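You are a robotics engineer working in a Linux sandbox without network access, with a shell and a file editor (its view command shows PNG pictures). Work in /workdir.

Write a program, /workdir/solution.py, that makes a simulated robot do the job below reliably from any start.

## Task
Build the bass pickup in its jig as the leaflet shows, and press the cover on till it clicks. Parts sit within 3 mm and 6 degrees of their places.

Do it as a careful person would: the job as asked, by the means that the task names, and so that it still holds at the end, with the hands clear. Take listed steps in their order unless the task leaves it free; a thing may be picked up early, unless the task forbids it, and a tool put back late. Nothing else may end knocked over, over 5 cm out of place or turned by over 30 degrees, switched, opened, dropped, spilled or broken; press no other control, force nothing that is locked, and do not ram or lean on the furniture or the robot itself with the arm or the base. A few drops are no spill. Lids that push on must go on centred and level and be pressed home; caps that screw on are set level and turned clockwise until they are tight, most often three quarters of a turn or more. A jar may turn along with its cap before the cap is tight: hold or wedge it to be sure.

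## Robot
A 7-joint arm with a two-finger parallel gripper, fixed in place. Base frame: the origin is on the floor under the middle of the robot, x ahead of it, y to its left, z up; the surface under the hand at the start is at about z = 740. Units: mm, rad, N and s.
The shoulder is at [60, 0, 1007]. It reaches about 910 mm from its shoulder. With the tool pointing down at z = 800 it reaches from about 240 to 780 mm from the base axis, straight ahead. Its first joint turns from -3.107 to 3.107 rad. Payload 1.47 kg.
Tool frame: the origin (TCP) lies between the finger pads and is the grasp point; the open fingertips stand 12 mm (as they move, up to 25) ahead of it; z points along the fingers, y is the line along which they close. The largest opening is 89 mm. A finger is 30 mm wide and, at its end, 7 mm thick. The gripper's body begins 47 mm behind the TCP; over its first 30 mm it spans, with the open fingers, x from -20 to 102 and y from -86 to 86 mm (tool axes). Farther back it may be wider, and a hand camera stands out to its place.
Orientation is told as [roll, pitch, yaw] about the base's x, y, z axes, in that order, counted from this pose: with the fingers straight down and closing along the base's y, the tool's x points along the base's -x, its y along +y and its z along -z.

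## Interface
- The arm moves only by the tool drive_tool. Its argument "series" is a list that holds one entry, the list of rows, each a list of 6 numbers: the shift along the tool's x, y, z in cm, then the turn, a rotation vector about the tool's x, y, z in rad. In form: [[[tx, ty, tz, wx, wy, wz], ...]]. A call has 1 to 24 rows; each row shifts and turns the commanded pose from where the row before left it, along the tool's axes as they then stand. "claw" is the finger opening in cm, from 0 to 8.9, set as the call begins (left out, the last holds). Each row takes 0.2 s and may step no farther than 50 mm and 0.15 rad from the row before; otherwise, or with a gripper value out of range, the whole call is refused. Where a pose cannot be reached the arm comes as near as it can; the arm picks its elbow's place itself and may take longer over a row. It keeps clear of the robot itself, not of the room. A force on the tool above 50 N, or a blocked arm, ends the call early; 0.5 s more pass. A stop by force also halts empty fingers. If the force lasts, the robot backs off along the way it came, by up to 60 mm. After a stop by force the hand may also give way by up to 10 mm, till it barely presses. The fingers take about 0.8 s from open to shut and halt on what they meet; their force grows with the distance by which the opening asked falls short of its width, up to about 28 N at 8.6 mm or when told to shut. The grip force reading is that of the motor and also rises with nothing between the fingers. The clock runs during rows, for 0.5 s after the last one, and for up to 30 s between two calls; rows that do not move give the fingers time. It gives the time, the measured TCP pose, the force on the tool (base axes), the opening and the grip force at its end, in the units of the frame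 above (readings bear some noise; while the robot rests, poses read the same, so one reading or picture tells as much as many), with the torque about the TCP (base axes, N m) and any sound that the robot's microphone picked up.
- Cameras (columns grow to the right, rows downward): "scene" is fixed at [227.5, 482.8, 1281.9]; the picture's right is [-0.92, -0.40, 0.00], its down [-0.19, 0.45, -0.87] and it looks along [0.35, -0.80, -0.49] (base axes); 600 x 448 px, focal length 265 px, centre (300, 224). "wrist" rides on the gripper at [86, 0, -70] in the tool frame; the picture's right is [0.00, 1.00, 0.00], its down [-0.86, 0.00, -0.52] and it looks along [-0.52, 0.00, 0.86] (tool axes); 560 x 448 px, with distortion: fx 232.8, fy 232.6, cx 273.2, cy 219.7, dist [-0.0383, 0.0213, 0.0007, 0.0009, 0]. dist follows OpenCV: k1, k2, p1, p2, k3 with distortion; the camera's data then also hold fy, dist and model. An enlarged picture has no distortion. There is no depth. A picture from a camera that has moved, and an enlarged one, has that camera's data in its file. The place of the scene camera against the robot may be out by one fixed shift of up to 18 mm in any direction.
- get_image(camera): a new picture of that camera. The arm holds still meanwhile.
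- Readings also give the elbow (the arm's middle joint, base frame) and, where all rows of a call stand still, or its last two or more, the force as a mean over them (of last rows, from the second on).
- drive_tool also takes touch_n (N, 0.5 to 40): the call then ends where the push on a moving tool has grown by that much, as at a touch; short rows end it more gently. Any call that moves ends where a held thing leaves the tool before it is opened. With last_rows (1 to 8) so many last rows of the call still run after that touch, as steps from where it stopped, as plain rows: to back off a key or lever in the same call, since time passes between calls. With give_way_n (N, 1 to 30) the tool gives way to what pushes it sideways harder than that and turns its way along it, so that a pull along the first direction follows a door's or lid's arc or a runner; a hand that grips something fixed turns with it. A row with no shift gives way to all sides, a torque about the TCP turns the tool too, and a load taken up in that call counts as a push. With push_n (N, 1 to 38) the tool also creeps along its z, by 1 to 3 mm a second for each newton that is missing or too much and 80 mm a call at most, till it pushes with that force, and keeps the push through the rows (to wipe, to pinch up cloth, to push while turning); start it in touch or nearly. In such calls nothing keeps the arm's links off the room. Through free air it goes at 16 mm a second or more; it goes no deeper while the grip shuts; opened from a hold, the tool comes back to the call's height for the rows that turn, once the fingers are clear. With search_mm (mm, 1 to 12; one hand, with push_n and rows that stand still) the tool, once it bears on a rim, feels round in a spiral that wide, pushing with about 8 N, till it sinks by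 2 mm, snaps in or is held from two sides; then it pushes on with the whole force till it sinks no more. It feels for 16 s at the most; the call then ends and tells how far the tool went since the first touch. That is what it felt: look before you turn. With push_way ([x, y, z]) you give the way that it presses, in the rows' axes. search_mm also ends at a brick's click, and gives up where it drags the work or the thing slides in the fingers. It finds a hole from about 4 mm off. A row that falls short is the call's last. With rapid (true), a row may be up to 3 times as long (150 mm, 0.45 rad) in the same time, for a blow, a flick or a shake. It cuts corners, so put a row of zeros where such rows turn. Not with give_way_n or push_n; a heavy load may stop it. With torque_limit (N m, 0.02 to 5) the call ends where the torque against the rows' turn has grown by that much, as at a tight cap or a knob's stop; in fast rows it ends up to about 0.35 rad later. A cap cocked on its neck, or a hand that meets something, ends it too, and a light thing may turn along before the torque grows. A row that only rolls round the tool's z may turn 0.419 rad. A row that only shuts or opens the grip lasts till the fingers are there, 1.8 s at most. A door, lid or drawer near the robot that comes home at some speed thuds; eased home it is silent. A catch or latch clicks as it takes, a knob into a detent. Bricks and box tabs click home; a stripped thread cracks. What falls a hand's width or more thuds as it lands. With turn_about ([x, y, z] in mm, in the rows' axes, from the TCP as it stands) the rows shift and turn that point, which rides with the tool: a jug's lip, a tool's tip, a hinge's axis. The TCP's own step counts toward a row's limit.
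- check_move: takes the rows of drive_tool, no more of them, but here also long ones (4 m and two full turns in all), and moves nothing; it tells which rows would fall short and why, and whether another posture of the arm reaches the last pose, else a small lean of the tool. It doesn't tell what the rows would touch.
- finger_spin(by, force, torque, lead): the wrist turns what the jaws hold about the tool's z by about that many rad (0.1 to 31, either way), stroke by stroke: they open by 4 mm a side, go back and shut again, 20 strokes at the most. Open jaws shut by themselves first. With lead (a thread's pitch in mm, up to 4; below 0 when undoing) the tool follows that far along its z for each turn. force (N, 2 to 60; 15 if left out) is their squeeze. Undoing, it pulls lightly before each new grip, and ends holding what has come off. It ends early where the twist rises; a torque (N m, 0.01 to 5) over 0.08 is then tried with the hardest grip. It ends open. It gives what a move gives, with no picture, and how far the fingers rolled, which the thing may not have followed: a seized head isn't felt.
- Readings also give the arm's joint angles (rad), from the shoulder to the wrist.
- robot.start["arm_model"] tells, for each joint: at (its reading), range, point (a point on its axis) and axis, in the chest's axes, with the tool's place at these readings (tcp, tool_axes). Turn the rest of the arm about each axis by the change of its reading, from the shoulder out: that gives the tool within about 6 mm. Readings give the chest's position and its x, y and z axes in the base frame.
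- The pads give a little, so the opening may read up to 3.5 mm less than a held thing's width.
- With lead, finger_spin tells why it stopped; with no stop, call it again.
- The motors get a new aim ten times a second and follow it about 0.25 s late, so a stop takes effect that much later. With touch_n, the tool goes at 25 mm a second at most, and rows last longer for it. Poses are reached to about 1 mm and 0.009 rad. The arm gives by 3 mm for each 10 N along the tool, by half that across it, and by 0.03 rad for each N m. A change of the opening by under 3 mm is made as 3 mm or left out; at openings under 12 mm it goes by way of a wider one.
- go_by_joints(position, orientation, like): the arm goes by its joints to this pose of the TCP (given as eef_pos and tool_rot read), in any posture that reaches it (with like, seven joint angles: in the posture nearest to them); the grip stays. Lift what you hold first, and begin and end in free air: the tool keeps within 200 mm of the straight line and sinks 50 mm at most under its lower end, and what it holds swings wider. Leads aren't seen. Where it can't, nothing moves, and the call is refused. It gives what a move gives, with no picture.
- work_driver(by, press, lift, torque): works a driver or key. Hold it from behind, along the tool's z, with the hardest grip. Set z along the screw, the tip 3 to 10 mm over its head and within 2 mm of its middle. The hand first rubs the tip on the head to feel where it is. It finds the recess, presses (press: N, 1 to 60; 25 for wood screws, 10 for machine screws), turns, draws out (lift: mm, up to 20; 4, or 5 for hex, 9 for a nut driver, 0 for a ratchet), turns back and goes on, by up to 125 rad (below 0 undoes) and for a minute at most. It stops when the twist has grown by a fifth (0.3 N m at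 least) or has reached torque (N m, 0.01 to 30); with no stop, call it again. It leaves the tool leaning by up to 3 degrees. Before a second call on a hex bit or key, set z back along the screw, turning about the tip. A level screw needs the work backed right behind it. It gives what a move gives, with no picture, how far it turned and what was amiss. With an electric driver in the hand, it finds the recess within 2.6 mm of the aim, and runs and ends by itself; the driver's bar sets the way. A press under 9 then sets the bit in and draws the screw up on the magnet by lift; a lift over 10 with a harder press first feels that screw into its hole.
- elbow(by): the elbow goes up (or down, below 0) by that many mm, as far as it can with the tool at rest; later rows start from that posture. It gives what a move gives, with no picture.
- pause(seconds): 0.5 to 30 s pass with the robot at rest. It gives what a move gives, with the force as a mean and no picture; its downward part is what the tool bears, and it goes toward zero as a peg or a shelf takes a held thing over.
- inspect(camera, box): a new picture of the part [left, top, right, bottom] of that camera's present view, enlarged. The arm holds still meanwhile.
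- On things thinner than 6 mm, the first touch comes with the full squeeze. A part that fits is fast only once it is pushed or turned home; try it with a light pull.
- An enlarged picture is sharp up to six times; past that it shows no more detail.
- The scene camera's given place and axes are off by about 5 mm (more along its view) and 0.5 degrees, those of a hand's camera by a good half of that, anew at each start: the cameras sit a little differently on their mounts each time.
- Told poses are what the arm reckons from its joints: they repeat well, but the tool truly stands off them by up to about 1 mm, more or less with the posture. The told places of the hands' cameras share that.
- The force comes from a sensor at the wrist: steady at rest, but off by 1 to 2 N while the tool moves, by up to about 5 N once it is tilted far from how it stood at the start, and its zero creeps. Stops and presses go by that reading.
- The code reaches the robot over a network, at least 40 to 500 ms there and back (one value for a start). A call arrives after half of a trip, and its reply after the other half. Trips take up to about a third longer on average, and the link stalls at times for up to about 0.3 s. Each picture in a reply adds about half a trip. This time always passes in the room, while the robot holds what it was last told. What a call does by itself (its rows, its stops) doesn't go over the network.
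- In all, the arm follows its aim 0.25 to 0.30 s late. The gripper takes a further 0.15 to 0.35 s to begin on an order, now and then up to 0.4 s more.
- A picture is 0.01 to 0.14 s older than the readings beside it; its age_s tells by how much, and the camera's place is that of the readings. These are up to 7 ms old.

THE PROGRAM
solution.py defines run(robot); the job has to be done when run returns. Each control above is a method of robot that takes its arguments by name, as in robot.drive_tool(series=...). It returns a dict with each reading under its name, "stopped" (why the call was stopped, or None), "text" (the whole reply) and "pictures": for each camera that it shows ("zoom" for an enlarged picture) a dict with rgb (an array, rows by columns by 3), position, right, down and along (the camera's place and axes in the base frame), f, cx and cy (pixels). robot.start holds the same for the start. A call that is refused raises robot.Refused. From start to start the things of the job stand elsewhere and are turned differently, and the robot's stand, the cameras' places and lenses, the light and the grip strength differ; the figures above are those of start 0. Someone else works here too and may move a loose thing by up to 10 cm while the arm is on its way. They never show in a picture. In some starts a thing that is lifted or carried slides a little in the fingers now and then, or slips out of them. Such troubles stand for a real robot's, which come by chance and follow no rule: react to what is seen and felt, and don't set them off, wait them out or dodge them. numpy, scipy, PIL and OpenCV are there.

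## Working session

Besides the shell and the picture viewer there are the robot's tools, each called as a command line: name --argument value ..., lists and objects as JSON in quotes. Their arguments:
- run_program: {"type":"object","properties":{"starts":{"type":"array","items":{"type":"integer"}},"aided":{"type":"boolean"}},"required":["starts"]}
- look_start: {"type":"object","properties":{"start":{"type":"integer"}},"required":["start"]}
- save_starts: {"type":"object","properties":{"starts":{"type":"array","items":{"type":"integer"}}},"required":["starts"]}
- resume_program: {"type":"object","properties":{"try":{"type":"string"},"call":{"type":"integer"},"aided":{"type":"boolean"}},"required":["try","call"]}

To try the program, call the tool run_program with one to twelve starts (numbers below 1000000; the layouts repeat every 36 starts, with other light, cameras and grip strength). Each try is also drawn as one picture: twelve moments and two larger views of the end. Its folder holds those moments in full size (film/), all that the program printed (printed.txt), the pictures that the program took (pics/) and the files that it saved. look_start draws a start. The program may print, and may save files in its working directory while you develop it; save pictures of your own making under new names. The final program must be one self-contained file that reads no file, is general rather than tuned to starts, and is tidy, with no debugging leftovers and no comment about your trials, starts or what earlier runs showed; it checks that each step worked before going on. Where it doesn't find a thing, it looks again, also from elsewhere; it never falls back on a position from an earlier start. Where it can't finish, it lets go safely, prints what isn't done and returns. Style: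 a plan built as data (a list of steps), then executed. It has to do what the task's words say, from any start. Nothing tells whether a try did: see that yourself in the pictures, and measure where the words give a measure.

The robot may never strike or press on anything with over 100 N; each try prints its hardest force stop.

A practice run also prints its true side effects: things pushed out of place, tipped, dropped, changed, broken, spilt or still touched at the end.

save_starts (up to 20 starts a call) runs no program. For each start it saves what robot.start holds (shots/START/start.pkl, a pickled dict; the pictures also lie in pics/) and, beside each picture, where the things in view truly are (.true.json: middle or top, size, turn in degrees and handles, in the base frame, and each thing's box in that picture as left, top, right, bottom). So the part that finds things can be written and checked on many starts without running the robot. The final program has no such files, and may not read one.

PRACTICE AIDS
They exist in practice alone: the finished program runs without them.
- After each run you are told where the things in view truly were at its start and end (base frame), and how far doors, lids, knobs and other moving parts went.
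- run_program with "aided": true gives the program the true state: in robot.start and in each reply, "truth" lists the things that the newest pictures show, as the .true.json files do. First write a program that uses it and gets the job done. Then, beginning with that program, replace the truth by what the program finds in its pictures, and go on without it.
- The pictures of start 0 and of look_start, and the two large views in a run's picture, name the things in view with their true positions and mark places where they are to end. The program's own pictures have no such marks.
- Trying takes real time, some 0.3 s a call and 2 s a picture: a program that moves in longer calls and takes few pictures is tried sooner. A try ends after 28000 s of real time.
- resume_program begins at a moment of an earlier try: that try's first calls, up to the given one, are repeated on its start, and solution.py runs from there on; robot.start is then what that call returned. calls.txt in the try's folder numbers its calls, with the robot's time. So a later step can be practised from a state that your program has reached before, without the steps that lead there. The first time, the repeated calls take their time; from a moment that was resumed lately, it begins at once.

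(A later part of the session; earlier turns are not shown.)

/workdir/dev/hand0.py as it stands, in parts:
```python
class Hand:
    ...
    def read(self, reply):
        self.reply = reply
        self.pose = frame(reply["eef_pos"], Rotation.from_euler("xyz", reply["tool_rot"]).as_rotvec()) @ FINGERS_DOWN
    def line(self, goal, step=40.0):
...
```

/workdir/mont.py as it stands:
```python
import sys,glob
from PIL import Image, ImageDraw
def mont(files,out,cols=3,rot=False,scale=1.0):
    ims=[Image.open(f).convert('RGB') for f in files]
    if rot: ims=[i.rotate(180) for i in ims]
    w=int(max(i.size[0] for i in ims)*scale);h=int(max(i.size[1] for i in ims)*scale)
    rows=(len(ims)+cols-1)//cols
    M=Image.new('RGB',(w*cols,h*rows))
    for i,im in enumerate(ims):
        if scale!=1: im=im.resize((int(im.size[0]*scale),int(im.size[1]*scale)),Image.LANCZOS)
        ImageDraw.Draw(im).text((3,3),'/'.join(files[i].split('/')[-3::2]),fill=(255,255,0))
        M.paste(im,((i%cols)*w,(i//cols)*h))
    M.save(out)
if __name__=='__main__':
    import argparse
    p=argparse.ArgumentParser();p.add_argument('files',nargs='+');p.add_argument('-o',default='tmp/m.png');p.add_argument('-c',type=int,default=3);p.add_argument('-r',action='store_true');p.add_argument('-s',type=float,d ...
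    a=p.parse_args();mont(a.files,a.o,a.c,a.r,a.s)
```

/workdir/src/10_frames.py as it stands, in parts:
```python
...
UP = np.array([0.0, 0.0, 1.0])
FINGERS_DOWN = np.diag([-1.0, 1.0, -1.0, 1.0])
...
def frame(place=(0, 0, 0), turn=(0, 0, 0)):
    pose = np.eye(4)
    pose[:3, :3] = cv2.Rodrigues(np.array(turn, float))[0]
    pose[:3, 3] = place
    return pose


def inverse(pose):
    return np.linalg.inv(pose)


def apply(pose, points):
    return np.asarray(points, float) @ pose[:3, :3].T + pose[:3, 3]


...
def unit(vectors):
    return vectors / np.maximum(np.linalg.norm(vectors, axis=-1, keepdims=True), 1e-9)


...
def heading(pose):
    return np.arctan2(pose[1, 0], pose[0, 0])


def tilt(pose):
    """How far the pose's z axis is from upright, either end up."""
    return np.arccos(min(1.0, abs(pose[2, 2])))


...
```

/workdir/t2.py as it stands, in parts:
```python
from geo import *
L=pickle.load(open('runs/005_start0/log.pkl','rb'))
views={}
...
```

run_program --starts '[4,12,19]' --aided true

```text
start 4: the program ran to its end; ended at 44 s after 33 calls; force stops 0; side effects: none; picture: runs/008_start4/film.png
truly, at the start (base frame, mm): pickup base plate middle [548.0, -271.0, 751.0], turned -44.0 degrees; ceramic bar magnet middle [638.0, 132.0, 744.0], turned -136.0 degrees; wound bass coil middle [671.0, -132.0, 746.0], turned -91.0 degrees; wound bass coil middle [681.0, -242.0, 746.0], turned -156.0 degrees; steel pole piece middle [600.0, -30.0, 751.0], turned 31.0 degrees; steel pole piece middle [722.0, 73.0, 751.0], turned 23.0 degrees; steel pole piece middle [670.0, 288.0, 751.0], turned 123.0 degrees; steel pole piece middle [420.0, -8.0, 751.0], turned -58.0 degrees; steel pole piece middle [631.0, -31.0, 751.0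], turned 64.0 degrees; steel pole piece middle [462.0, 25.0, 751.0], turned 65.0 degrees; steel pole piece middle [672.0, 38.0, 751.0], turned -62.0 degrees; steel pole piece middle [584.0, 227.0, 751.0], turned -31.0 degrees; bass pickup cover middle [324.0, 207.0, 751.0], turned 55.0 degrees; pole piece stand middle [507.0, 185.0, 748.0], turned -90.0 degrees
truly, at the end (base frame, mm): pickup base plate middle [548.0, -271.0, 751.0], turned -44.0 degrees; ceramic bar magnet middle [638.0, 132.0, 744.0], turned -136.0 degrees; wound bass coil middle [671.0, -132.0, 746.0], turned -91.0 degrees; wound bass coil middle [681.0, -242.0, 746.0], turned -156.0 degrees; bass pickup cover middle [324.0, 207.0, 751.0], turned 55.0 degrees; plate rest middle [482.0, -160.0, 745.0], turned -90.0 degrees

start 12: the program ran to its end; ended at 74 s after 42 calls; force stops 0; side effects: none; picture: runs/008_start12/film.png
truly, at the start (base frame, mm): pickup base plate middle [408.0, -142.0, 751.0], turned -108.0 degrees; ceramic bar magnet middle [716.0, -181.0, 744.0], turned 15.0 degrees; wound bass coil middle [668.0, 46.0, 746.0], turned -127.0 degrees; wound bass coil middle [620.0, -102.0, 746.0], turned 71.0 degrees; steel pole piece middle [445.0, 99.0, 752.0], turned -96.0 degrees; steel pole piece middle [555.0, 109.0, 751.0], turned 58.0 degrees; steel pole piece middle [565.0, 213.0, 751.0], turned 121.0 degrees; steel pole piece middle [471.0, 25.0, 751.0], turned 41.0 degrees; steel pole piece middle [490.0, 130.0, 751.0], turned 158.0 degrees; steel pole piece middle [567.0, -140.0, 751.0], turned 129.0 degrees; steel pole piece middle [617.0, 145.0, 751.0], turned 85.0 degrees; steel pole piece middle [717.0, 230.0, 751.0], turned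 132.0 degrees; bass pickup cover middle [693.0, 158.0, 751.0], turned -7.0 degrees; pole piece stand middle [383.0, 71.0, 748.0], turned -109.0 degrees; plate rest middle [482.0, -160.0, 745.0], turned -90.0 degrees
truly, at the end (base frame, mm): pickup base plate middle [408.0, -142.0, 751.0], turned -108.0 degrees; ceramic bar magnet middle [716.0, -181.0, 744.0], turned 15.0 degrees; wound bass coil middle [668.0, 46.0, 746.0], turned -127.0 degrees; wound bass coil middle [620.0, -102.0, 746.0], turned 71.0 degrees; steel pole piece middle [445.0, 99.0, 752.0], turned -96.0 degrees; steel pole piece middle [555.0, 109.0, 751.0], turned 58.0 degrees; steel pole piece middle [471.0, 25.0, 751.0], turned 41.0 degrees; steel pole piece middle [490.0, 130.0, 751.0], turned 158.0 degrees; steel pole piece middle [617.0, 145.0, 751.0], turned 85.0 degrees; steel pole piece middle [717.0, 230.0, 751.0], turned 132.0 degrees; bass pickup cover middle [693.0, 158.0, 751.0], turned -7.0 degrees; pole piece stand middle [383.0, 71.0, 748.0], turned -109.0 degrees; pickup leaflet middle [879.0, -29.0, 873.0], turned -91.0 degrees

start 19: the program ran to its end; ended at 68 s after 41 calls; force stops 0; side effects: none; picture: runs/008_start19/film.png
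truly, at the start (base frame, mm): pickup base plate middle [434.0, -153.0, 751.0], turned 31.0 degrees; ceramic bar magnet middle [612.0, -138.0, 744.0], turned 169.0 degrees; wound bass coil middle [587.0, -280.0, 746.0], turned 3.0 degrees; wound bass coil middle [695.0, -163.0, 746.0], turned 100.0 degrees; steel pole piece middle [564.0, -132.0, 745.0], turned 79.0 degrees; steel pole piece middle [636.0, 56.0, 751.0], turned 113.0 degrees; steel pole piece middle [455.0, 127.0, 751.0], turned 126.0 degrees; steel pole piece middle [674.0, -45.0, 751.0], turned -166.0 degrees; steel pole piece middle [677.0, 9.0, 751.0], turned 1.0 degrees; steel pole piece middle [425.0, 150.0, 751.0], turned 44.0 degrees; steel pole piece middle [717.0, 101.0, 751.0], turned 71.0 degrees; steel pole piece middle [481.0, 47.0, 751.0], turned 47.0 degrees; bass pickup cover middle [364.0, 2.0, 751.0], turned 94.0 degrees; plate rest middle [532.0, -210.0, 745.0], turned -90.0 degrees; pole piece stand middle [557.0, 135.0, 748.0], turned -90.0 degrees
truly, at the end (base frame, mm): pickup base plate middle [434.0, -153.0, 751.0], turned 31.0 degrees; ceramic bar magnet middle [612.0, -138.0, 744.0], turned 169.0 degrees; wound bass coil middle [587.0, -280.0, 746.0], turned 3.0 degrees; wound bass coil middle [695.0, -163.0, 746.0], turned 100.0 degrees; steel pole piece middle [564.0, -132.0, 745.0], turned 79.0 degrees; steel pole piece middle [636.0, 56.0, 751.0], turned 113.0 degrees; steel pole piece middle [455.0, 127.0, 751.0], turned 126.0 degrees; steel pole piece middle [425.0, 150.0, 751.0], turned 44.0 degrees; steel pole piece middle [481.0, 47.0, 751.0], turned 47.0 degrees; bass pickup cover middle [364.0, 2.0, 751.0], turned 94.0 degrees; plate rest middle [532.0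, -210.0, 745.0], turned -90.0 degrees; pole piece stand middle [557.0, 135.0, 748.0], turned -90.0 degrees; pickup leaflet middle [912.0, -20.0, 873.0], turned -93.0 degrees
```

```bash
cd /workdir; F=($(ls runs/008_start19/pics/*zoom.png)); python3 mont.py -c 5 -s 0.7 -o tmp/a.png ${F[@]}
```

```text
(no output)
```

View /workdir/tmp/a.png

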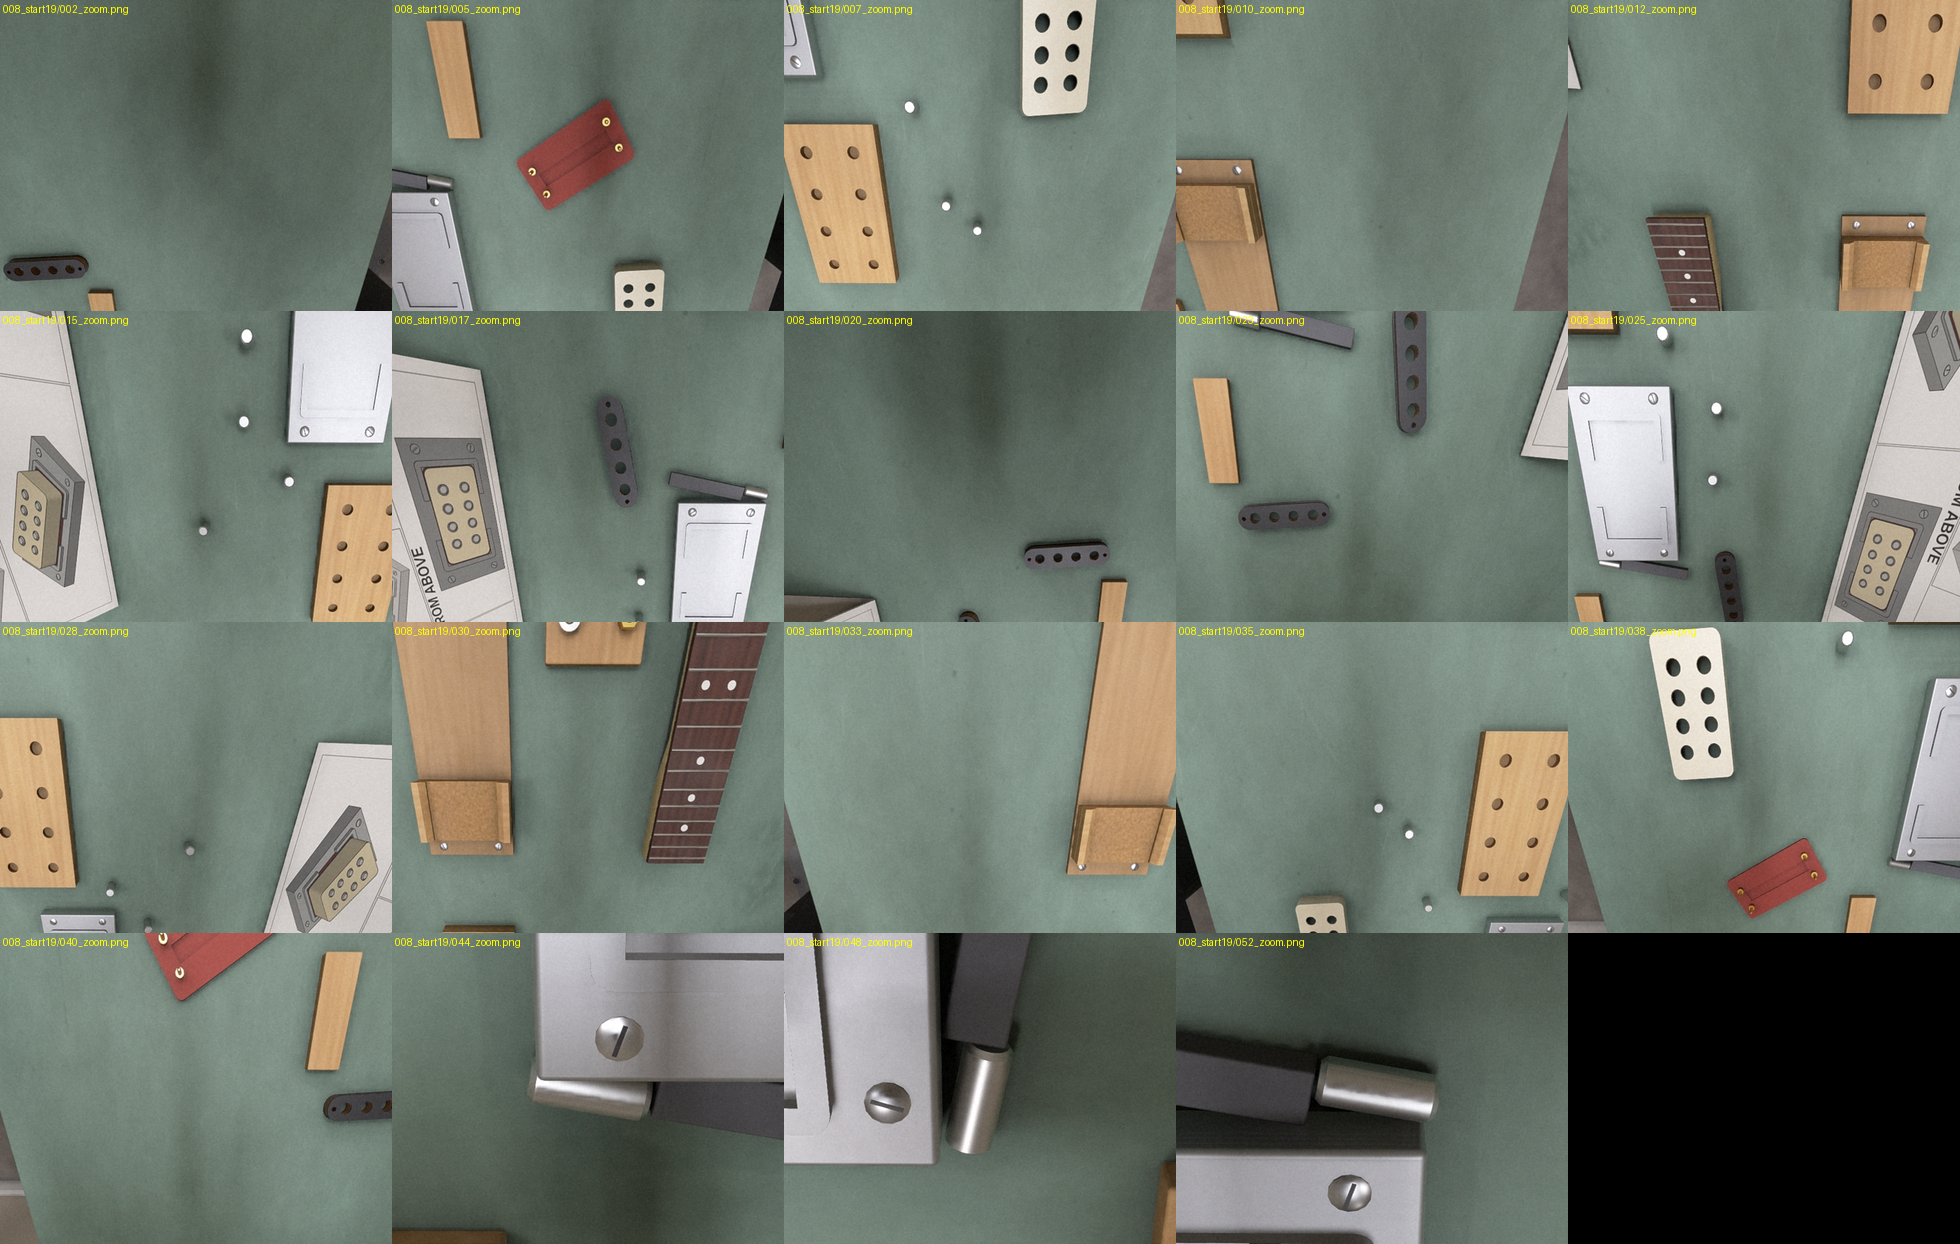

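```bash
cd /workdir; cat > t5.py <<'EOF'
import pickle,json,numpy as np,cv2
from layouts import things
def pj(c,P):
    d=P-c['position'];Q=np.c_[d@c['right'],d@c['down'],d@c['along']]
    K=np.array([[c['f'],0,c['cx']],[0,c['fy'],c['cy']],[0,0,1]])
    return cv2.projectPoints(Q,np.zeros(3),np.zeros(3),K,c['dist'])[0][:,0]
S={'pickup base plate':([[20,18],[-20,-18],[0,18],[0,-18]],4,(0,0,255)),'ceramic bar magnet':([[20,0],[0,0],[-20,0]],8,(255,0,0)),'wound bass coil':([[0,0],[19,0],[-19,0],[0,6],[0,-6]],13,(255,0,255)),'bass pickup cover':([[0,0],[19,0],[40,0],[-40,0]],22,(0,200,200)),'plate rest':([[0,0],[20,0],[-20,0]],10,(0,128,255)),'pole piece stand':([[0,0],[30,0],[-30,0]],17,(0,128,255)),'steel pole piece':([[0,0]],23,(0,0,0))}
im=np.full((800,1600,3),255,np.uint8)
def put(f,col,panel): cv2.circle(im,(int(400+800*panel+f[0]*500),int(400-f[1]*500)),3,col,-1)
for i in range(36):
    c=pickle.load(open(f'shots/{i}/start.pkl','rb'))['pictures']['wrist'];L=np.log(cv2.GaussianBlur(c['rgb'].astype(np.float32),(0,0),.5)+8)
    F=np.dstack([L[...,0]-L[...,1],L[...,2]-L[...,1]])
    reg=F[20:260,100:460].reshape(-1,2);reg=reg[reg[:,0]<-.06];tb=np.median(reg,0)
    for f in reg[::len(reg)//25]: put(f,(0,180,0),0);put(f-tb,(0,180,0),1)
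    for t in json.load(open(f'shots/{i}/pics/000_wrist.true.json'))['things']:
        if t['name'] in S and not t['tilt'] and 'box' in t:
            p,z,col=S[t['name']];a=np.radians(t['yaw']);R=np.array([[np.cos(a),-np.sin(a)],[np.sin(a),np.cos(a)]])
            P=np.c_[np.array(p)@R.T+t['centre'][:2],[740+z]*len(p)];u=pj(c,P).round().astype(int)
            if (u<5).any() or (u[:,0]>550).any() or (u[:,1]>262).any(): continue
            if len(p)==1:
                w=F[u[0,1]-3:u[0,1]+4,u[0,0]-3:u[0,0]+4].reshape(-1,2);l=L[u[0,1]-3:u[0,1]+4,u[0,0]-3:u[0,0]+4].sum(2).ravel();f=w[l.argmax()]
            else: f=np.median(F[u[:,1],u[:,0]],0)
            put(f,col,0);put(f-tb,col,1)
for p in(0,1):
    for k in np.arange(-.7,.71,.1):
        cv2.putText(im,f'{k:.1f}',(int(390+800*p+k*500),790),0,.4,(0,0,0));cv2.putText(im,f'{k:.1f}',(800*p+5,int(404-k*500)),0,.4,(0,0,0))
    cv2.line(im,(400+800*p,0),(400+800*p,800),(180,180,180));cv2.line(im,(0,400),(1600,400),(180,180,180))
cv2.imwrite('tmp/a.png',im)
EOF
python3 t5.py
```

```text
(no output)
```

View /workdir/tmp/a.png

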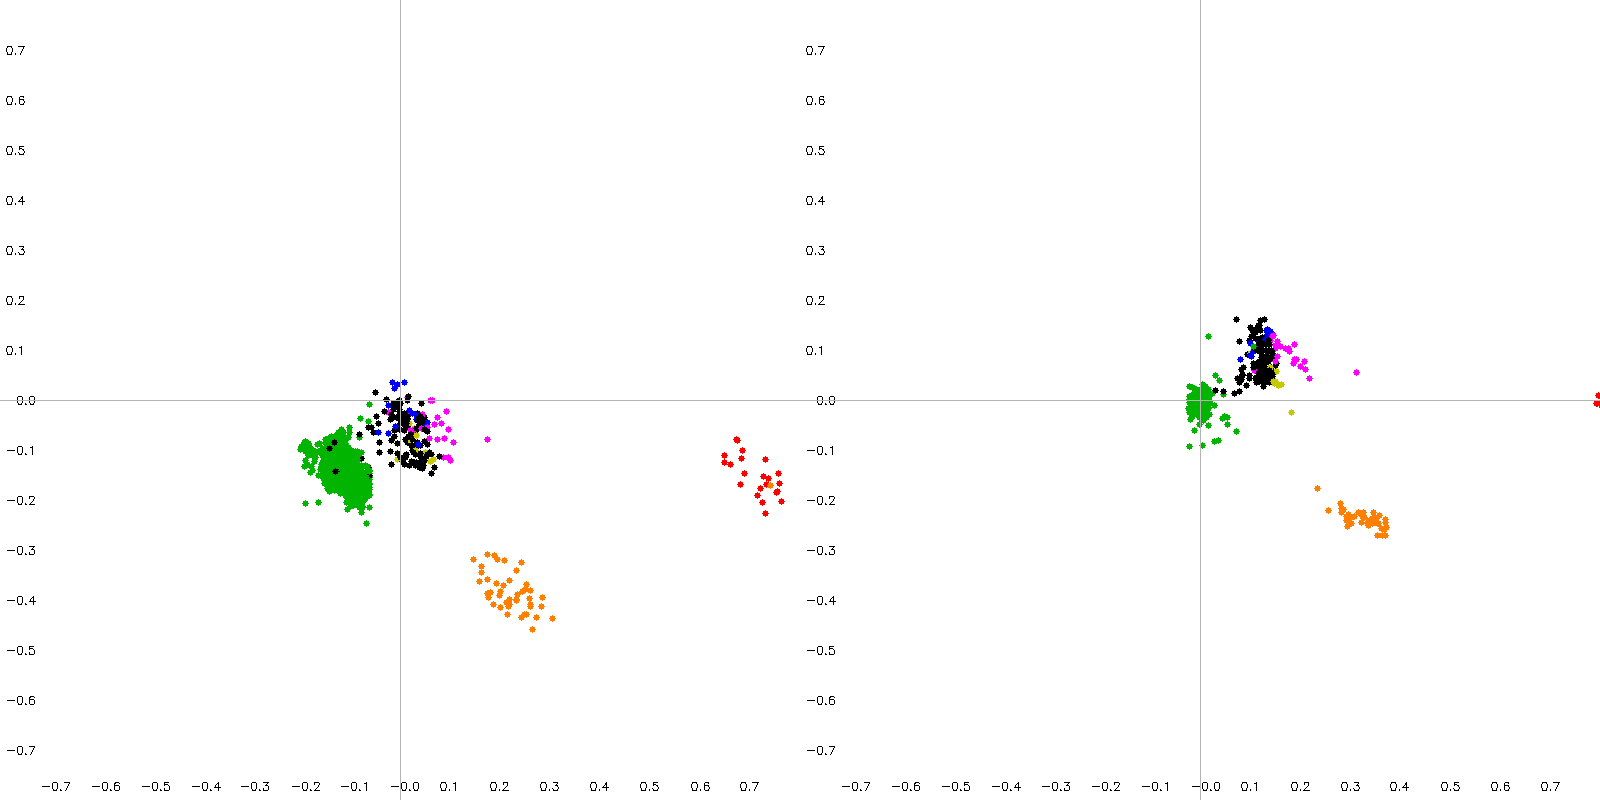

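```bash
cd /workdir; cat > src/20_shapes.py <<'EOF'


# ---------------------------------------------------------------- shapes

PITCH = 19.0                                # between the poles of one row
ROW = 11.75                                 # from the pickup's middle to either row
PIN = 39.5                                  # from the pickup's middle to the pins
HOLES = PITCH * np.array([-1.5, -0.5, 0.5, 1.5])
PLATE_TOP, RECESS_FLOOR, COLLAR_TOP, PIN_TOP = 4.0, 2.0, 10.0, 21.5
JIG_FLOOR, FENCE_TOP = 16.0, 19.0


@dataclass(eq=False)
class Shape:
    size: tuple                 # length, width and height of the body
    colour: str
    edges: np.ndarray           # rows of: point, tangent, the normals of the two faces that meet
    face: list                  # x, y of points on top that show the colour
    extras: list = field(default_factory=list)      # boxes (low, high) that stand out of the body
    round: bool = False

    def __post_init__(self):
        length, width, height = self.size
        self.middle = np.array([0, 0, height / 2])
        self.face = np.array([(x, y, height) for x, y in self.face], float)
        self.boxes = [((-length / 2, -width / 2, 0), (length / 2, width / 2, height)), *self.extras]
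        self.skin = np.vstack([box_skin(*box) for box in self.boxes])
        if self.round:
            radius = np.hypot(*self.skin[:, :2].T)
            self.skin[:, :2] *= np.minimum(1, width / 2 / np.maximum(radius, 1e-6))[:, None]


def box_skin(low, high, spacing=2.5):
    """Points all over the surface of a box."""
    ticks = [np.linspace(a, b, int((b - a) / spacing) + 2) for a, b in zip(low, high)]
    points = np.stack(np.meshgrid(*ticks), -1).reshape(-1, 3)
    return points[(np.isclose(points, low) | np.isclose(points, high)).any(1)]


def straight(a, b, normal):
    """A piece of a plane contour, as rows of x, y and the outward normal."""
    count = max(3, int(np.linalg.norm(np.subtract(b, a)) / 3))
    share = (np.arange(count)[:, None] + 0.5) / count
    return np.hstack([np.multiply(a, 1 - share) + np.multiply(b, share), np.tile(normal, (count, 1))])


def arc(x, y, radius, count, start=0.0, span=2 * np.pi):
    angles = start + span * (np.arange(count) + 0.5) / count
    normals = np.column_stack([np.cos(angles), np.sin(angles)])
    return np.hstack([(x, y) + radius * normals, normals])


def four_fold(*quarter):
    """A contour's first quarter with its three mirror images."""
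    return np.vstack([np.vstack(quarter) * (sx, sy, sx, sy) for sx in (1, -1) for sy in (1, -1)])


def oblong(a, b, corner=0.0):
    pieces = [straight((0, b), (a - corner, b), (0, 1))]
    if corner < b:
        pieces.append(straight((a, 0), (a, b - corner), (1, 0)))
    if corner:
        pieces.append(arc(a - corner, b - corner, corner, int(corner * 0.7), span=np.pi / 2))
    return four_fold(*pieces)


def rim(contour, z, face=1.0, slope=0.0):
    """A contour as an edge at height z, between its wall and a face that looks up (1), down (-1)
    or is not to be told from the ground behind it (0). A slope makes that face a chamfer."""
    x, y, nx, ny = contour.T
    zero = np.zeros_like(x)
    other = unit(np.column_stack([slope * nx, slope * ny, zero + face]))
    return np.column_stack([x, y, zero + z, -ny, nx, zero, nx, ny, zero, other])


def prism(contour, top, bottom=0.0):
    return np.vstack([rim(contour, top), rim(contour, bottom, -1)])


def step(contour, *heights):
    """The edges of a low wall, which show only where the wall faces the camera."""
    return np.vstack([rim(contour, z, 0) for z in heights])


def pole_edges(radius, length, chamfer):
    flank = [(0, side * radius, z, 0, 0, 1, 1, 0, 0, 1, 0, 0)
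             for side in (1, -1) for z in np.linspace(2, length - 2, 16)]
    end, shoulder = arc(0, 0, radius - chamfer, 24), arc(0, 0, radius, 24)
    ends = np.vstack([rim(end, length), rim(end, 0, -1)])
    ends[:, 6:9] = 0
    return np.vstack([flank, ends, rim(shoulder, length - chamfer, 1, 1), rim(shoulder, chamfer, -1, 1)])


def grid(xs, ys):
    return list(itertools.product(xs, ys))


INWARD = (1, 1, -1, -1)
SHAPES = {
    "jig": Shape(
        (149, 83, JIG_FLOOR), "grey",
        np.vstack([
            rim(oblong(74.3, 41.3), JIG_FLOOR - 0.2),
            rim(four_fold(arc(66.2, 28, 4.2, 12)), JIG_FLOOR + 0.2),
            step(four_fold(straight((50.5, 0), (50.5, 26), (-1, 0)), straight((56, 0), (56, 27), (1, 0)),
                           straight((21, 27.5), (49, 27.5), (0, -1)), straight((21, 33), (50, 33), (0, 1)),
                           straight((20, 28), (20, 32.5), (-1, 0))), JIG_FLOOR, FENCE_TOP)]),
        grid((-68, -40, -15, 15, 40, 68), (-37, -15, 15, 37)),
        [((20, -33, JIG_FLOOR), (56, 33, FENCE_TOP)), ((-56, -33, JIG_FLOOR), (-20, 33, FENCE_TOP))]),
    "plate": Shape(
        (100, 54, PLATE_TOP), "red",
        np.vstack([
            prism(oblong(50, 27, 5.2), PLATE_TOP),
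            step(oblong(36.5, 6.5) * INWARD, PLATE_TOP, RECESS_FLOOR),
            rim(four_fold(arc(PIN, ROW, 3.2, 16)), COLLAR_TOP),
            rim(four_fold(arc(PIN, ROW, 0.6, 6)), PIN_TOP)]),
        grid((-40, -20, 0, 20, 40), (-21, 21)),
        [((x - 2, y - 2, PLATE_TOP), (x + 2, y + 2, PIN_TOP)) for x, y in grid((-PIN, PIN), (-ROW, ROW))]),
    "magnet": Shape((72, 12, 8), "grey", prism(oblong(35.9, 5.9), 7.9), grid(range(-32, 33, 8), (-2, 2))),
    "coil": Shape(
        (90.5, 22.5, 13), "grey",
        np.vstack([prism(oblong(45.25, 11.25, 11.25), 13),
                   *(rim(arc(x, 0, 5.15, 16), 13) for x in HOLES),
                   *(rim(arc(x, 0, 2.1, 10), 13) for x in (-PIN, PIN))]),
        grid((-36, -19, 0, 19, 36), (-6, 6))),
    "cover": Shape(
        (98.5, 52.5, 22), "grey",
        np.vstack([prism(oblong(49.25, 26.25, 6.25), 22),
                   *(rim(arc(x, y, 5.6, 16), 22) for x, y in grid(HOLES, (-ROW, ROW)))]),
        grid((-42, -19, 0, 19, 42), (-21, 0, 21))),
    "pole": Shape((9.5, 9.5, 22.7), "grey", pole_edges(4.75, 22.7, 1.0), grid((-1.5, 1.5), (-1.5, 1.5)), round=True),
    "stand": Shape((152, 84, 17), "wood", prism(oblong(75.7, 41.7), 16.8), grid(range(-70, 71, 35), (-36, 0, 36))),
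    "rest": Shape((80, 28, 10), "wood", prism(oblong(39.7, 13.7), 9.8), grid(range(-35, 36, 14), (-9, 9))),
}


@dataclass(eq=False)
class Thing:
    kind: str
    pose: np.ndarray
    placed: bool = False

    @property
    def shape(self):
        return SHAPES[self.kind]

    @property
    def centre(self):
        return apply(self.pose, self.shape.middle)

    def skin(self):
        return apply(self.pose, self.shape.skin)

    def boxes(self):
        return [(self.pose, *box) for box in self.shape.boxes]


def box_distance(points, boxes):
    """From each point to the nearest of the boxes (pose, low, high); below 0 inside."""
    nearest = np.full(len(points), np.inf)
    for pose, low, high in boxes:
        local = (points - pose[:3, 3]) @ pose[:3, :3]
        beyond = np.maximum(low - local, local - high)
        distance = np.linalg.norm(np.maximum(beyond, 0), axis=1) + np.minimum(beyond.max(1), 0)
        nearest = np.minimum(nearest, distance)
    return nearest


def fingertip(opening):
    """How far the fingertips stand ahead of the TCP. The fingers swing on 55 mm links."""
    return np.sqrt(55.0 ** 2 - (opening / 2 - 9.0) ** 2) - 29.9


def finger_boxes(tool, opening, shut=None):
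    """Both fingers, with all the room that they sweep between the two openings."""
    shut = opening if shut is None else shut
    tip, inner, outer = max(fingertip(opening), fingertip(shut)), shut / 2, opening / 2
    boxes = []
    for mirror in (tool, tool @ frame(turn=np.pi * UP)):
        boxes += [(mirror, (-15, inner, -60), (15, outer + 7, tip)),
                  (mirror, (-9, inner + 2, -60), (9, outer + 14, tip - 17)),
                  (mirror, (-18, inner + 2, -60), (18, outer + 27, tip - 45))]
    return boxes


def body_boxes(tool):
    """The gripper's body, its camera and the wrist."""
    return [(tool, (-22, -72, -80), (22, 72, -45)),
            (tool, (-40, -60, -160), (40, 60, -75)),
            (tool, (20, -25, -110), (106, 25, -56)),
            (tool, (-55, -55, -300), (55, 55, -150))]
EOF
cat > src/30_vision.py <<'EOF'


# ---------------------------------------------------------------- pictures

DIRECTIONS = 12
ON_BENCH = (20, 20, 0.3, 0.002, 0.002, 0.3)     # how far a fit may shift and turn a thing
ANYHOW = (10, 10, 10, 0.2, 0.2, 0.2)


def camera_pose(picture):
    axes = np.column_stack([picture["right"], picture["down"], picture["along"]])
    return frame(picture["position"], Rotation.from_matrix(axes).as_rotvec())


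@dataclass
class Camera:
    """What is known of the hand camera."""
    mount: np.ndarray                   # its pose in the tool frame
    bench_tint: np.ndarray = None       # the bench's colour as it sees it


class View:
    """An enlarged picture of the hand camera, with the pose of the tool that took it."""

    def __init__(self, picture, tool, opening, camera):
        self.rgb, self.tool, self.camera = picture["rgb"], tool, camera
        self.focus, self.axis = picture["f"], np.array([picture["cx"], picture["cy"]])
        self.limit = np.array(self.rgb.shape[1::-1]) - 1
        self.fingers = finger_boxes(tool, opening)
        self.smooth = cv2.GaussianBlur(self.rgb.astype(np.float32), (0, 0), 0.8)
        grain = np.median(np.linalg.norm(self.smooth[2:] - self.smooth[:-2], axis=2)) / 2
        self.faint = max(1.0, 2.5 * grain)      # grey levels per pixel that still count as an edge
        self.maps = {}

    @property
    def pose(self):
        return self.tool @ self.camera.mount

    @property
    def eye(self):
        return self.pose[:3, 3]

    def project(self, points):
        pose = self.pose
        local = (points - pose[:3, 3]) @ pose[:3, :3]
        return self.axis + self.focus * local[..., :2] / np.maximum(local[..., 2:], 1.0)

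    def rays(self, pixels):
        local = np.concatenate([(pixels - self.axis) / self.focus, np.ones_like(pixels[..., :1])], -1)
        return unit(local @ self.pose[:3, :3].T)

    def at_height(self, pixels, z):
        rays = self.rays(pixels)
        return self.eye + rays * (z - self.eye[2]) / rays[..., 2:]

    def inside(self, pixels, margin=0):
        return ((pixels >= margin) & (pixels <= self.limit - margin)).all(-1)

    def sample(self, image, pixels, *layer):
        u, v = np.moveaxis(np.clip(np.rint(pixels), 0, self.limit).astype(int), -1, 0)
        return image[(*layer, v, u)]

    def scale(self, place):
        """Pixels per mm at that place."""
        return self.focus / np.linalg.norm(place - self.eye)

    def hidden(self, points, boxes):
        """Which points lie behind one of the boxes."""
        hidden = np.zeros(points.shape[:-1], bool)
        for pose, low, high in boxes:
            eye = (self.eye - pose[:3, 3]) @ pose[:3, :3]
            way = (points - self.eye) @ pose[:3, :3] + 1e-9
            a, b = (low - eye) / way, (high - eye) / way
            enter, leave = np.minimum(a, b).max(-1), np.maximum(a, b).min(-1)
            hidden |= (enter < leave) & (leave > 0) & (enter < 0.992)
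        return hidden

    def tint(self):
        """Log red and log blue over green, which shade hardly changes."""
        log = np.log(cv2.GaussianBlur(self.smooth, (0, 0), 1.0) + 8)
        return log[..., ::2] - log[..., 1:2]

    def mask(self, colour):
        if colour not in self.maps:
            red, blue = np.moveaxis(self.tint() - self.camera.bench_tint, -1, 0)
            wood = (red > 0.16) & (blue < -0.13) & (red < 0.3 - 0.8 * blue)
            plate = (red > 0.45) & ~wood
            grey = (red + 0.6 * blue > 0.085) & ~wood & ~plate
            self.maps.update(wood=wood, red=plate, grey=grey, bench=~(wood | plate | grey))
        return self.maps[colour]

    def edge_map(self, reach):
        """For each direction, how plain an edge across it lies within reach pixels."""
        if reach not in self.maps:
            gx, gy = (cv2.Sobel(self.smooth, -1, *order, scale=1 / 8) for order in ((1, 0), (0, 1)))
            xx, xy, yy = (cv2.GaussianBlur((a * b).sum(2), (0, 0), 0.8) for a, b in ((gx, gx), (gx, gy), (gy, gy)))
            strength = np.sqrt(np.hypot(xx - yy, 2 * xy))
            plain = np.clip((strength - 0.5 * self.faint) / (strength + 1.5 * self.faint), 0, 1)
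            plain *= (strength / np.maximum(cv2.dilate(strength, np.ones((3, 3))), 1e-6)) ** 2
            doubled = np.arctan2(2 * xy, xx - yy)
            disc = cv2.getStructuringElement(cv2.MORPH_ELLIPSE, (2 * reach + 1,) * 2)
            layers = []
            for angle in np.arange(DIRECTIONS) * 2 * np.pi / DIRECTIONS:
                layer = cv2.dilate(plain * np.maximum(np.cos(doubled - angle), 0) ** 3, disc)
                layers.append(np.uint8(255 * cv2.GaussianBlur(layer, (0, 0), 0.3 + reach / 2)))
            self.maps[reach] = np.array(layers)
        return self.maps[reach]

    def outline(self, shape, poses, thin=1):
        """The shape's edge points at these poses: places, pixels, normals in the picture, and which face the camera."""
        edges, axes, origins = shape.edges[::thin], poses[:, :3, :3], poses[:, None, :3, 3]
        if shape.round:
            side = unit(np.cross(axes[..., 2], self.eye - origins[:, 0]))
            axes = np.stack([np.cross(side, axes[..., 2]), side, axes[..., 2]], -1)
        points, tangents, wall, face = (edges[:, i:i + 3] @ axes.transpose(0, 2, 1) for i in (0, 3, 6, 9))
        points = points + origins
        pixels = self.project(points)
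        along = unit(self.project(points + 0.1 * tangents) - pixels)
        to_eye = unit(self.eye - points)
        facing = np.maximum((wall * to_eye).sum(-1), (face * to_eye).sum(-1)) > 0.12
        return points, pixels, along[..., ::-1] * (-1, 1), facing & self.inside(pixels, 4)

    def nearest_edges(self, pixels, normals, spread):
        """For each pixel, the way along its normal to the likeliest edge, and how plain that is."""
        steps = np.arange(-int(2.5 * spread) - 2, int(2.5 * spread) + 2.1, 0.5)
        across = pixels[:, None] + steps[:, None] * normals[:, None]
        along = normals[:, None, ::-1] * (-1, 1)
        colours = sum(cv2.remap(self.smooth, np.float32(across + k * along), None, cv2.INTER_LINEAR,
                                borderMode=cv2.BORDER_REPLICATE) for k in (-1.5, 0, 1.5)) / 3
        slope = np.linalg.norm(colours[:, 4:] - colours[:, :-4], axis=2) / 2
        before, here, after = slope[:, :-2], slope[:, 1:-1], slope[:, 2:]
        plain = np.clip((here - 0.5 * self.faint) / (here + 1.5 * self.faint), 0, 1) * (here >= before) * (here > after)
        rows, best = np.arange(len(pixels)), (plain * np.exp(-0.5 * (steps[3:-3] / spread) ** 2)).argmax(1)
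        before, here, after = before[rows, best], here[rows, best], after[rows, best]
        between = np.clip(0.25 * (before - after) / np.minimum(before - 2 * here + after, -1e-6), -0.5, 0.5)
        return steps[3:-3][best] + between, plain[rows, best]


def rate(shape, poses, views, tolerance, boxes=()):
    """For many poses at once, how much of the shape's outline has an edge within the tolerance (mm)."""
    found, sought = np.zeros(len(poses)), np.zeros(len(poses))
    thin = max(1, len(shape.edges) // 70)
    for view, first in itertools.product(views, range(0, len(poses), 4000)):
        part = slice(first, first + 4000)
        points, pixels, normals, shown = view.outline(shape, poses[part], thin)
        if shown.any():
            shown &= ~view.hidden(points, boxes)
            edges = view.edge_map(max(1, round(tolerance * view.scale(poses[0, :3, 3]))))
            direction = np.rint(np.arctan2(normals[..., 1], normals[..., 0]) / np.pi * DIRECTIONS).astype(int)
            found[part] += (view.sample(edges, pixels, direction % DIRECTIONS) * shown).sum(1) / 255
            sought[part] += shown.sum(1)
    return found / np.maximum(sought, max(1, 0.6 * sought.max()))


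def fit(shape, pose, views, slack, search=1.5, boxes=(), axes=None):
    """Draws the shape onto the edges within about search mm. The slack tells how far it is likely to
    shift along and turn about the axes. Gives the pose and the share of the outline that was found."""
    axes = np.eye(3) if axes is None else axes[:3, :3]
    stiffness = np.diag(1 / np.square(slack))
    start, centre, change, share = pose, apply(pose, shape.middle), np.zeros(6), 0.0
    for spread in search * 0.65 ** np.arange(9):
        system, pull, found, sought = stiffness.copy(), -stiffness @ change, 0.0, 0
        for view in views:
            points, pixels, normals, shown = (a[0] for a in view.outline(shape, pose[None]))
            shown &= ~view.hidden(points, [*view.fingers, *boxes])
            if shown.sum() < 5:
                continue
            points, pixels, normals = points[shown], pixels[shown], normals[shown]
            width = max(1.2, spread * view.scale(centre))
            ways, plain = view.nearest_edges(pixels, normals, width)
            weights = plain / (1 + (1.5 * ways / width) ** 2) ** 2
            by_shift = np.column_stack([((view.project(points + 0.01 * a) - pixels) * normals).sum(1) * 100 for a in axes.T])
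            slopes = np.hstack([by_shift, np.cross((points - apply(pose, shape.middle)) @ axes, by_shift)])
            system += slopes.T @ (slopes * weights[:, None]) / width
            pull += slopes.T @ (ways * weights) / width
            found += (np.minimum(2 * plain, 1) * np.exp(-0.5 * (ways / max(1.0, 0.2 * view.scale(centre))) ** 2)).sum()
            sought += len(points)
        change += np.linalg.solve(system, pull)
        pose = frame(centre + axes @ change[:3], axes @ change[3:]) @ frame(-centre) @ start
        share = found / max(sought, 0.25 * len(shape.edges))
    return pose, share


def variations(pose, about, **ranges):
    """The pose, shifted along (x, y, z) and turned about (rx, ry, rz) the axes of another in every combination."""
    steps = np.array(list(itertools.product(*(ranges.get(k, [0.0]) for k in ("x", "y", "z", "rx", "ry", "rz")))))
    moves = np.tile(np.eye(4), (len(steps), 1, 1))
    moves[:, :3, 3], moves[:, :3, :3] = steps[:, :3], Rotation.from_rotvec(steps[:, 3:]).as_matrix()
    return about @ moves @ inverse(about) @ pose


def span(limit, spacing):
    return spacing * np.arange(-round(limit / spacing), round(limit / spacing) + 1)


def best_fit(shape, poses, views, slack, tolerance, boxes=(), axes=None, tries=3):
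    """Rates the poses, fits the best few that differ, and gives the best of those fits."""
    rating = rate(shape, poses, views, tolerance, boxes)
    ends = np.array([[-shape.size[0] / 2, 0, 0, 1], [shape.size[0] / 2, 0, 0, 1], [0, 0, shape.size[2], 1]])
    marks = (poses @ (ends * (not shape.round, 1, 1, 1)).T).reshape(len(poses), -1)
    fits = []
    for _ in range(min(tries, len(poses))):
        best = rating.argmax()
        fits.append(fit(shape, poses[best], views, slack, tolerance, boxes, axes))
        rating[np.abs(marks - marks[best]).max(1) < 2 * tolerance] = -1
    return max(fits, key=lambda f: f[1])
EOF
cat > dev/tools.py <<'EOF'
import sys,glob,pickle
sys.path.insert(0,'/workdir')
import numpy as np, cv2
np.set_printoptions(precision=2,suppress=True,linewidth=170)
_src=''.join(open(f).read() for f in sorted(glob.glob('/workdir/src/*.py')))
open('/workdir/tmp/lib.py','w').write(_src)
sys.path.insert(0,'/workdir/tmp')
from lib import *
def overlay(view,things,k=1.5,boxes=()):
    im=cv2.resize(view.rgb,None,fx=k,fy=k,interpolation=cv2.INTER_CUBIC)[:,:,::-1].copy()
    for t in things:
        P,u,n,sh=(a[0] for a in view.outline(t.shape,t.pose[None]))
        sh&=~view.hidden(P,[*view.fingers,*boxes])
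        for p in u[sh]: cv2.circle(im,tuple(int(x) for x in((p+.5)*k-.5)*8),7,(255,255,0),-1,cv2.LINE_AA,3)
    return im
def sheet(ims,cols=3,out='/workdir/tmp/a.png'):
    h=max(i.shape[0] for i in ims);w=max(i.shape[1] for i in ims);M=np.zeros((h*((len(ims)+cols-1)//cols),w*cols,3),np.uint8)
    for k,i in enumerate(ims): M[k//cols*h:k//cols*h+i.shape[0],k%cols*w:k%cols*w+i.shape[1]]=i
    cv2.imwrite(out,M)
def label(im,s): cv2.putText(im,s,(4,16),0,.5,(0,255,255),1,cv2.LINE_AA);return im
def show(T): return f"{T[:3,3]} yaw {np.degrees(heading(T)):.1f} tilt {np.degrees(tilt(T)):.1f}"
EOF
cat > t6.py <<'EOF'
from dev.tools import *
import time
s=pickle.load(open('shots/0/start.pkl','rb'))
tool0=frame(s["eef_pos"], Rotation.from_euler("xyz", s["tool_rot"]).as_rotvec()) @ FINGERS_DOWN
told=inverse(tool0)@camera_pose(s['pictures']['wrist'])
cam=Camera(told@frame([-1.3,-.1,1.4],[.006,.0022,.001]))
L=pickle.load(open('runs/005_start0/log.pkl','rb'))
P0=dict(plate=(388,-198,-122),coil=(425,-56,-128),cover=(658,7,132),magnet=(421,-231,-140),pole=(405,85,0),jig=(546,-101,90))
ims=[]
for i,(n,o) in enumerate(L):
    c=o['pictures']['zoom'];v=View(c,camera_pose(c)@inverse(told),89,cam)
    T=frame((*P0[n][:2],740),np.radians(P0[n][2])*UP)
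    t0=time.time()
    T,sh=best_fit(SHAPES[n],variations(T,frame(T[:3,3]),x=span(5,1),y=span(5,1),rz=span(.06,.03)),[v],ANYHOW if n not in('pole',) else ON_BENCH,1.0)
    print(n,show(T),round(sh,2),round(v.faint,2),round(time.time()-t0,2))
    if i%4==1: ims.append(overlay(v,[Thing(n,T)],1.2))
sheet(ims)
EOF
python3 t6.py
```

```text
plate [ 386.93 -198.87  739.71] yaw -122.3 tilt 0.4 0.95 1.83 0.55
plate [ 387.36 -199.18  739.37] yaw -122.3 tilt 0.2 0.79 1.49 0.44
plate [ 387.69 -198.45  739.31] yaw -122.3 tilt 0.3 0.94 1.82 0.54
plate [ 387.15 -198.5   739.78] yaw -122.3 tilt 0.3 0.96 1.51 0.49
jig [ 545.44 -100.88  739.49] yaw 90.1 tilt 0.4 0.89 1.65 0.49
jig [ 546.25 -101.29  739.16] yaw 90.1 tilt 0.2 0.94 2.07 0.44
jig [ 546.2  -101.23  739.26] yaw 90.1 tilt 0.6 0.95 1.61 0.43
jig [ 545.88 -101.4   739.1 ] yaw 90.5 tilt 0.1 0.8 1.96 0.42
coil [424.14 -57.6  739.19] yaw -128.0 tilt 1.5 0.89 1.71 0.42
coil [423.99 -57.94 739.3 ] yaw -128.1 tilt 0.4 0.97 1.47 0.43
coil [423.71 -57.38 738.86] yaw -128.0 tilt 1.1 0.94 1.62 0.43
coil [423.93 -57.26 739.53] yaw -128.2 tilt 0.2 0.95 1.45 0.44
magnet [ 420.13 -232.33  738.72] yaw -140.6 tilt 2.7 0.95 1.44 0.48
magnet [ 419.48 -232.64  738.04] yaw -139.4 tilt 1.1 0.91 1.66 0.5
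magnet [ 419.48 -231.83  738.27] yaw -140.2 tilt 1.1 0.84 1.43 0.46
magnet [ 420.42 -232.06  738.13] yaw -139.4 tilt 0.6 0.95 1.57 0.48
cover [657.04   5.4  739.14] yaw 132.0 tilt 0.4 0.97 1.71 0.47
cover [657.35   4.66 738.98] yaw 132.0 tilt 0.4 0.98 1.37 0.43
cover [657.49   5.   738.64] yaw 132.0 tilt 0.1 0.98 1.89 0.44
cover [657.12   5.32 738.9 ] yaw 132.0 tilt 0.4 0.98 1.4 0.45
pole [404.53  83.25 739.95] yaw -10.2 tilt 0.0 0.89 1.12 0.68
pole [404.75  83.35 739.93] yaw -5.7 tilt 0.0 0.9 1.27 0.73
pole [404.51  82.43 740.03] yaw -2.8 tilt 0.0 0.9 1.13 0.72
pole [403.8   83.07 739.94] yaw -10.3 tilt 0.0 0.91 1.29 0.78
```

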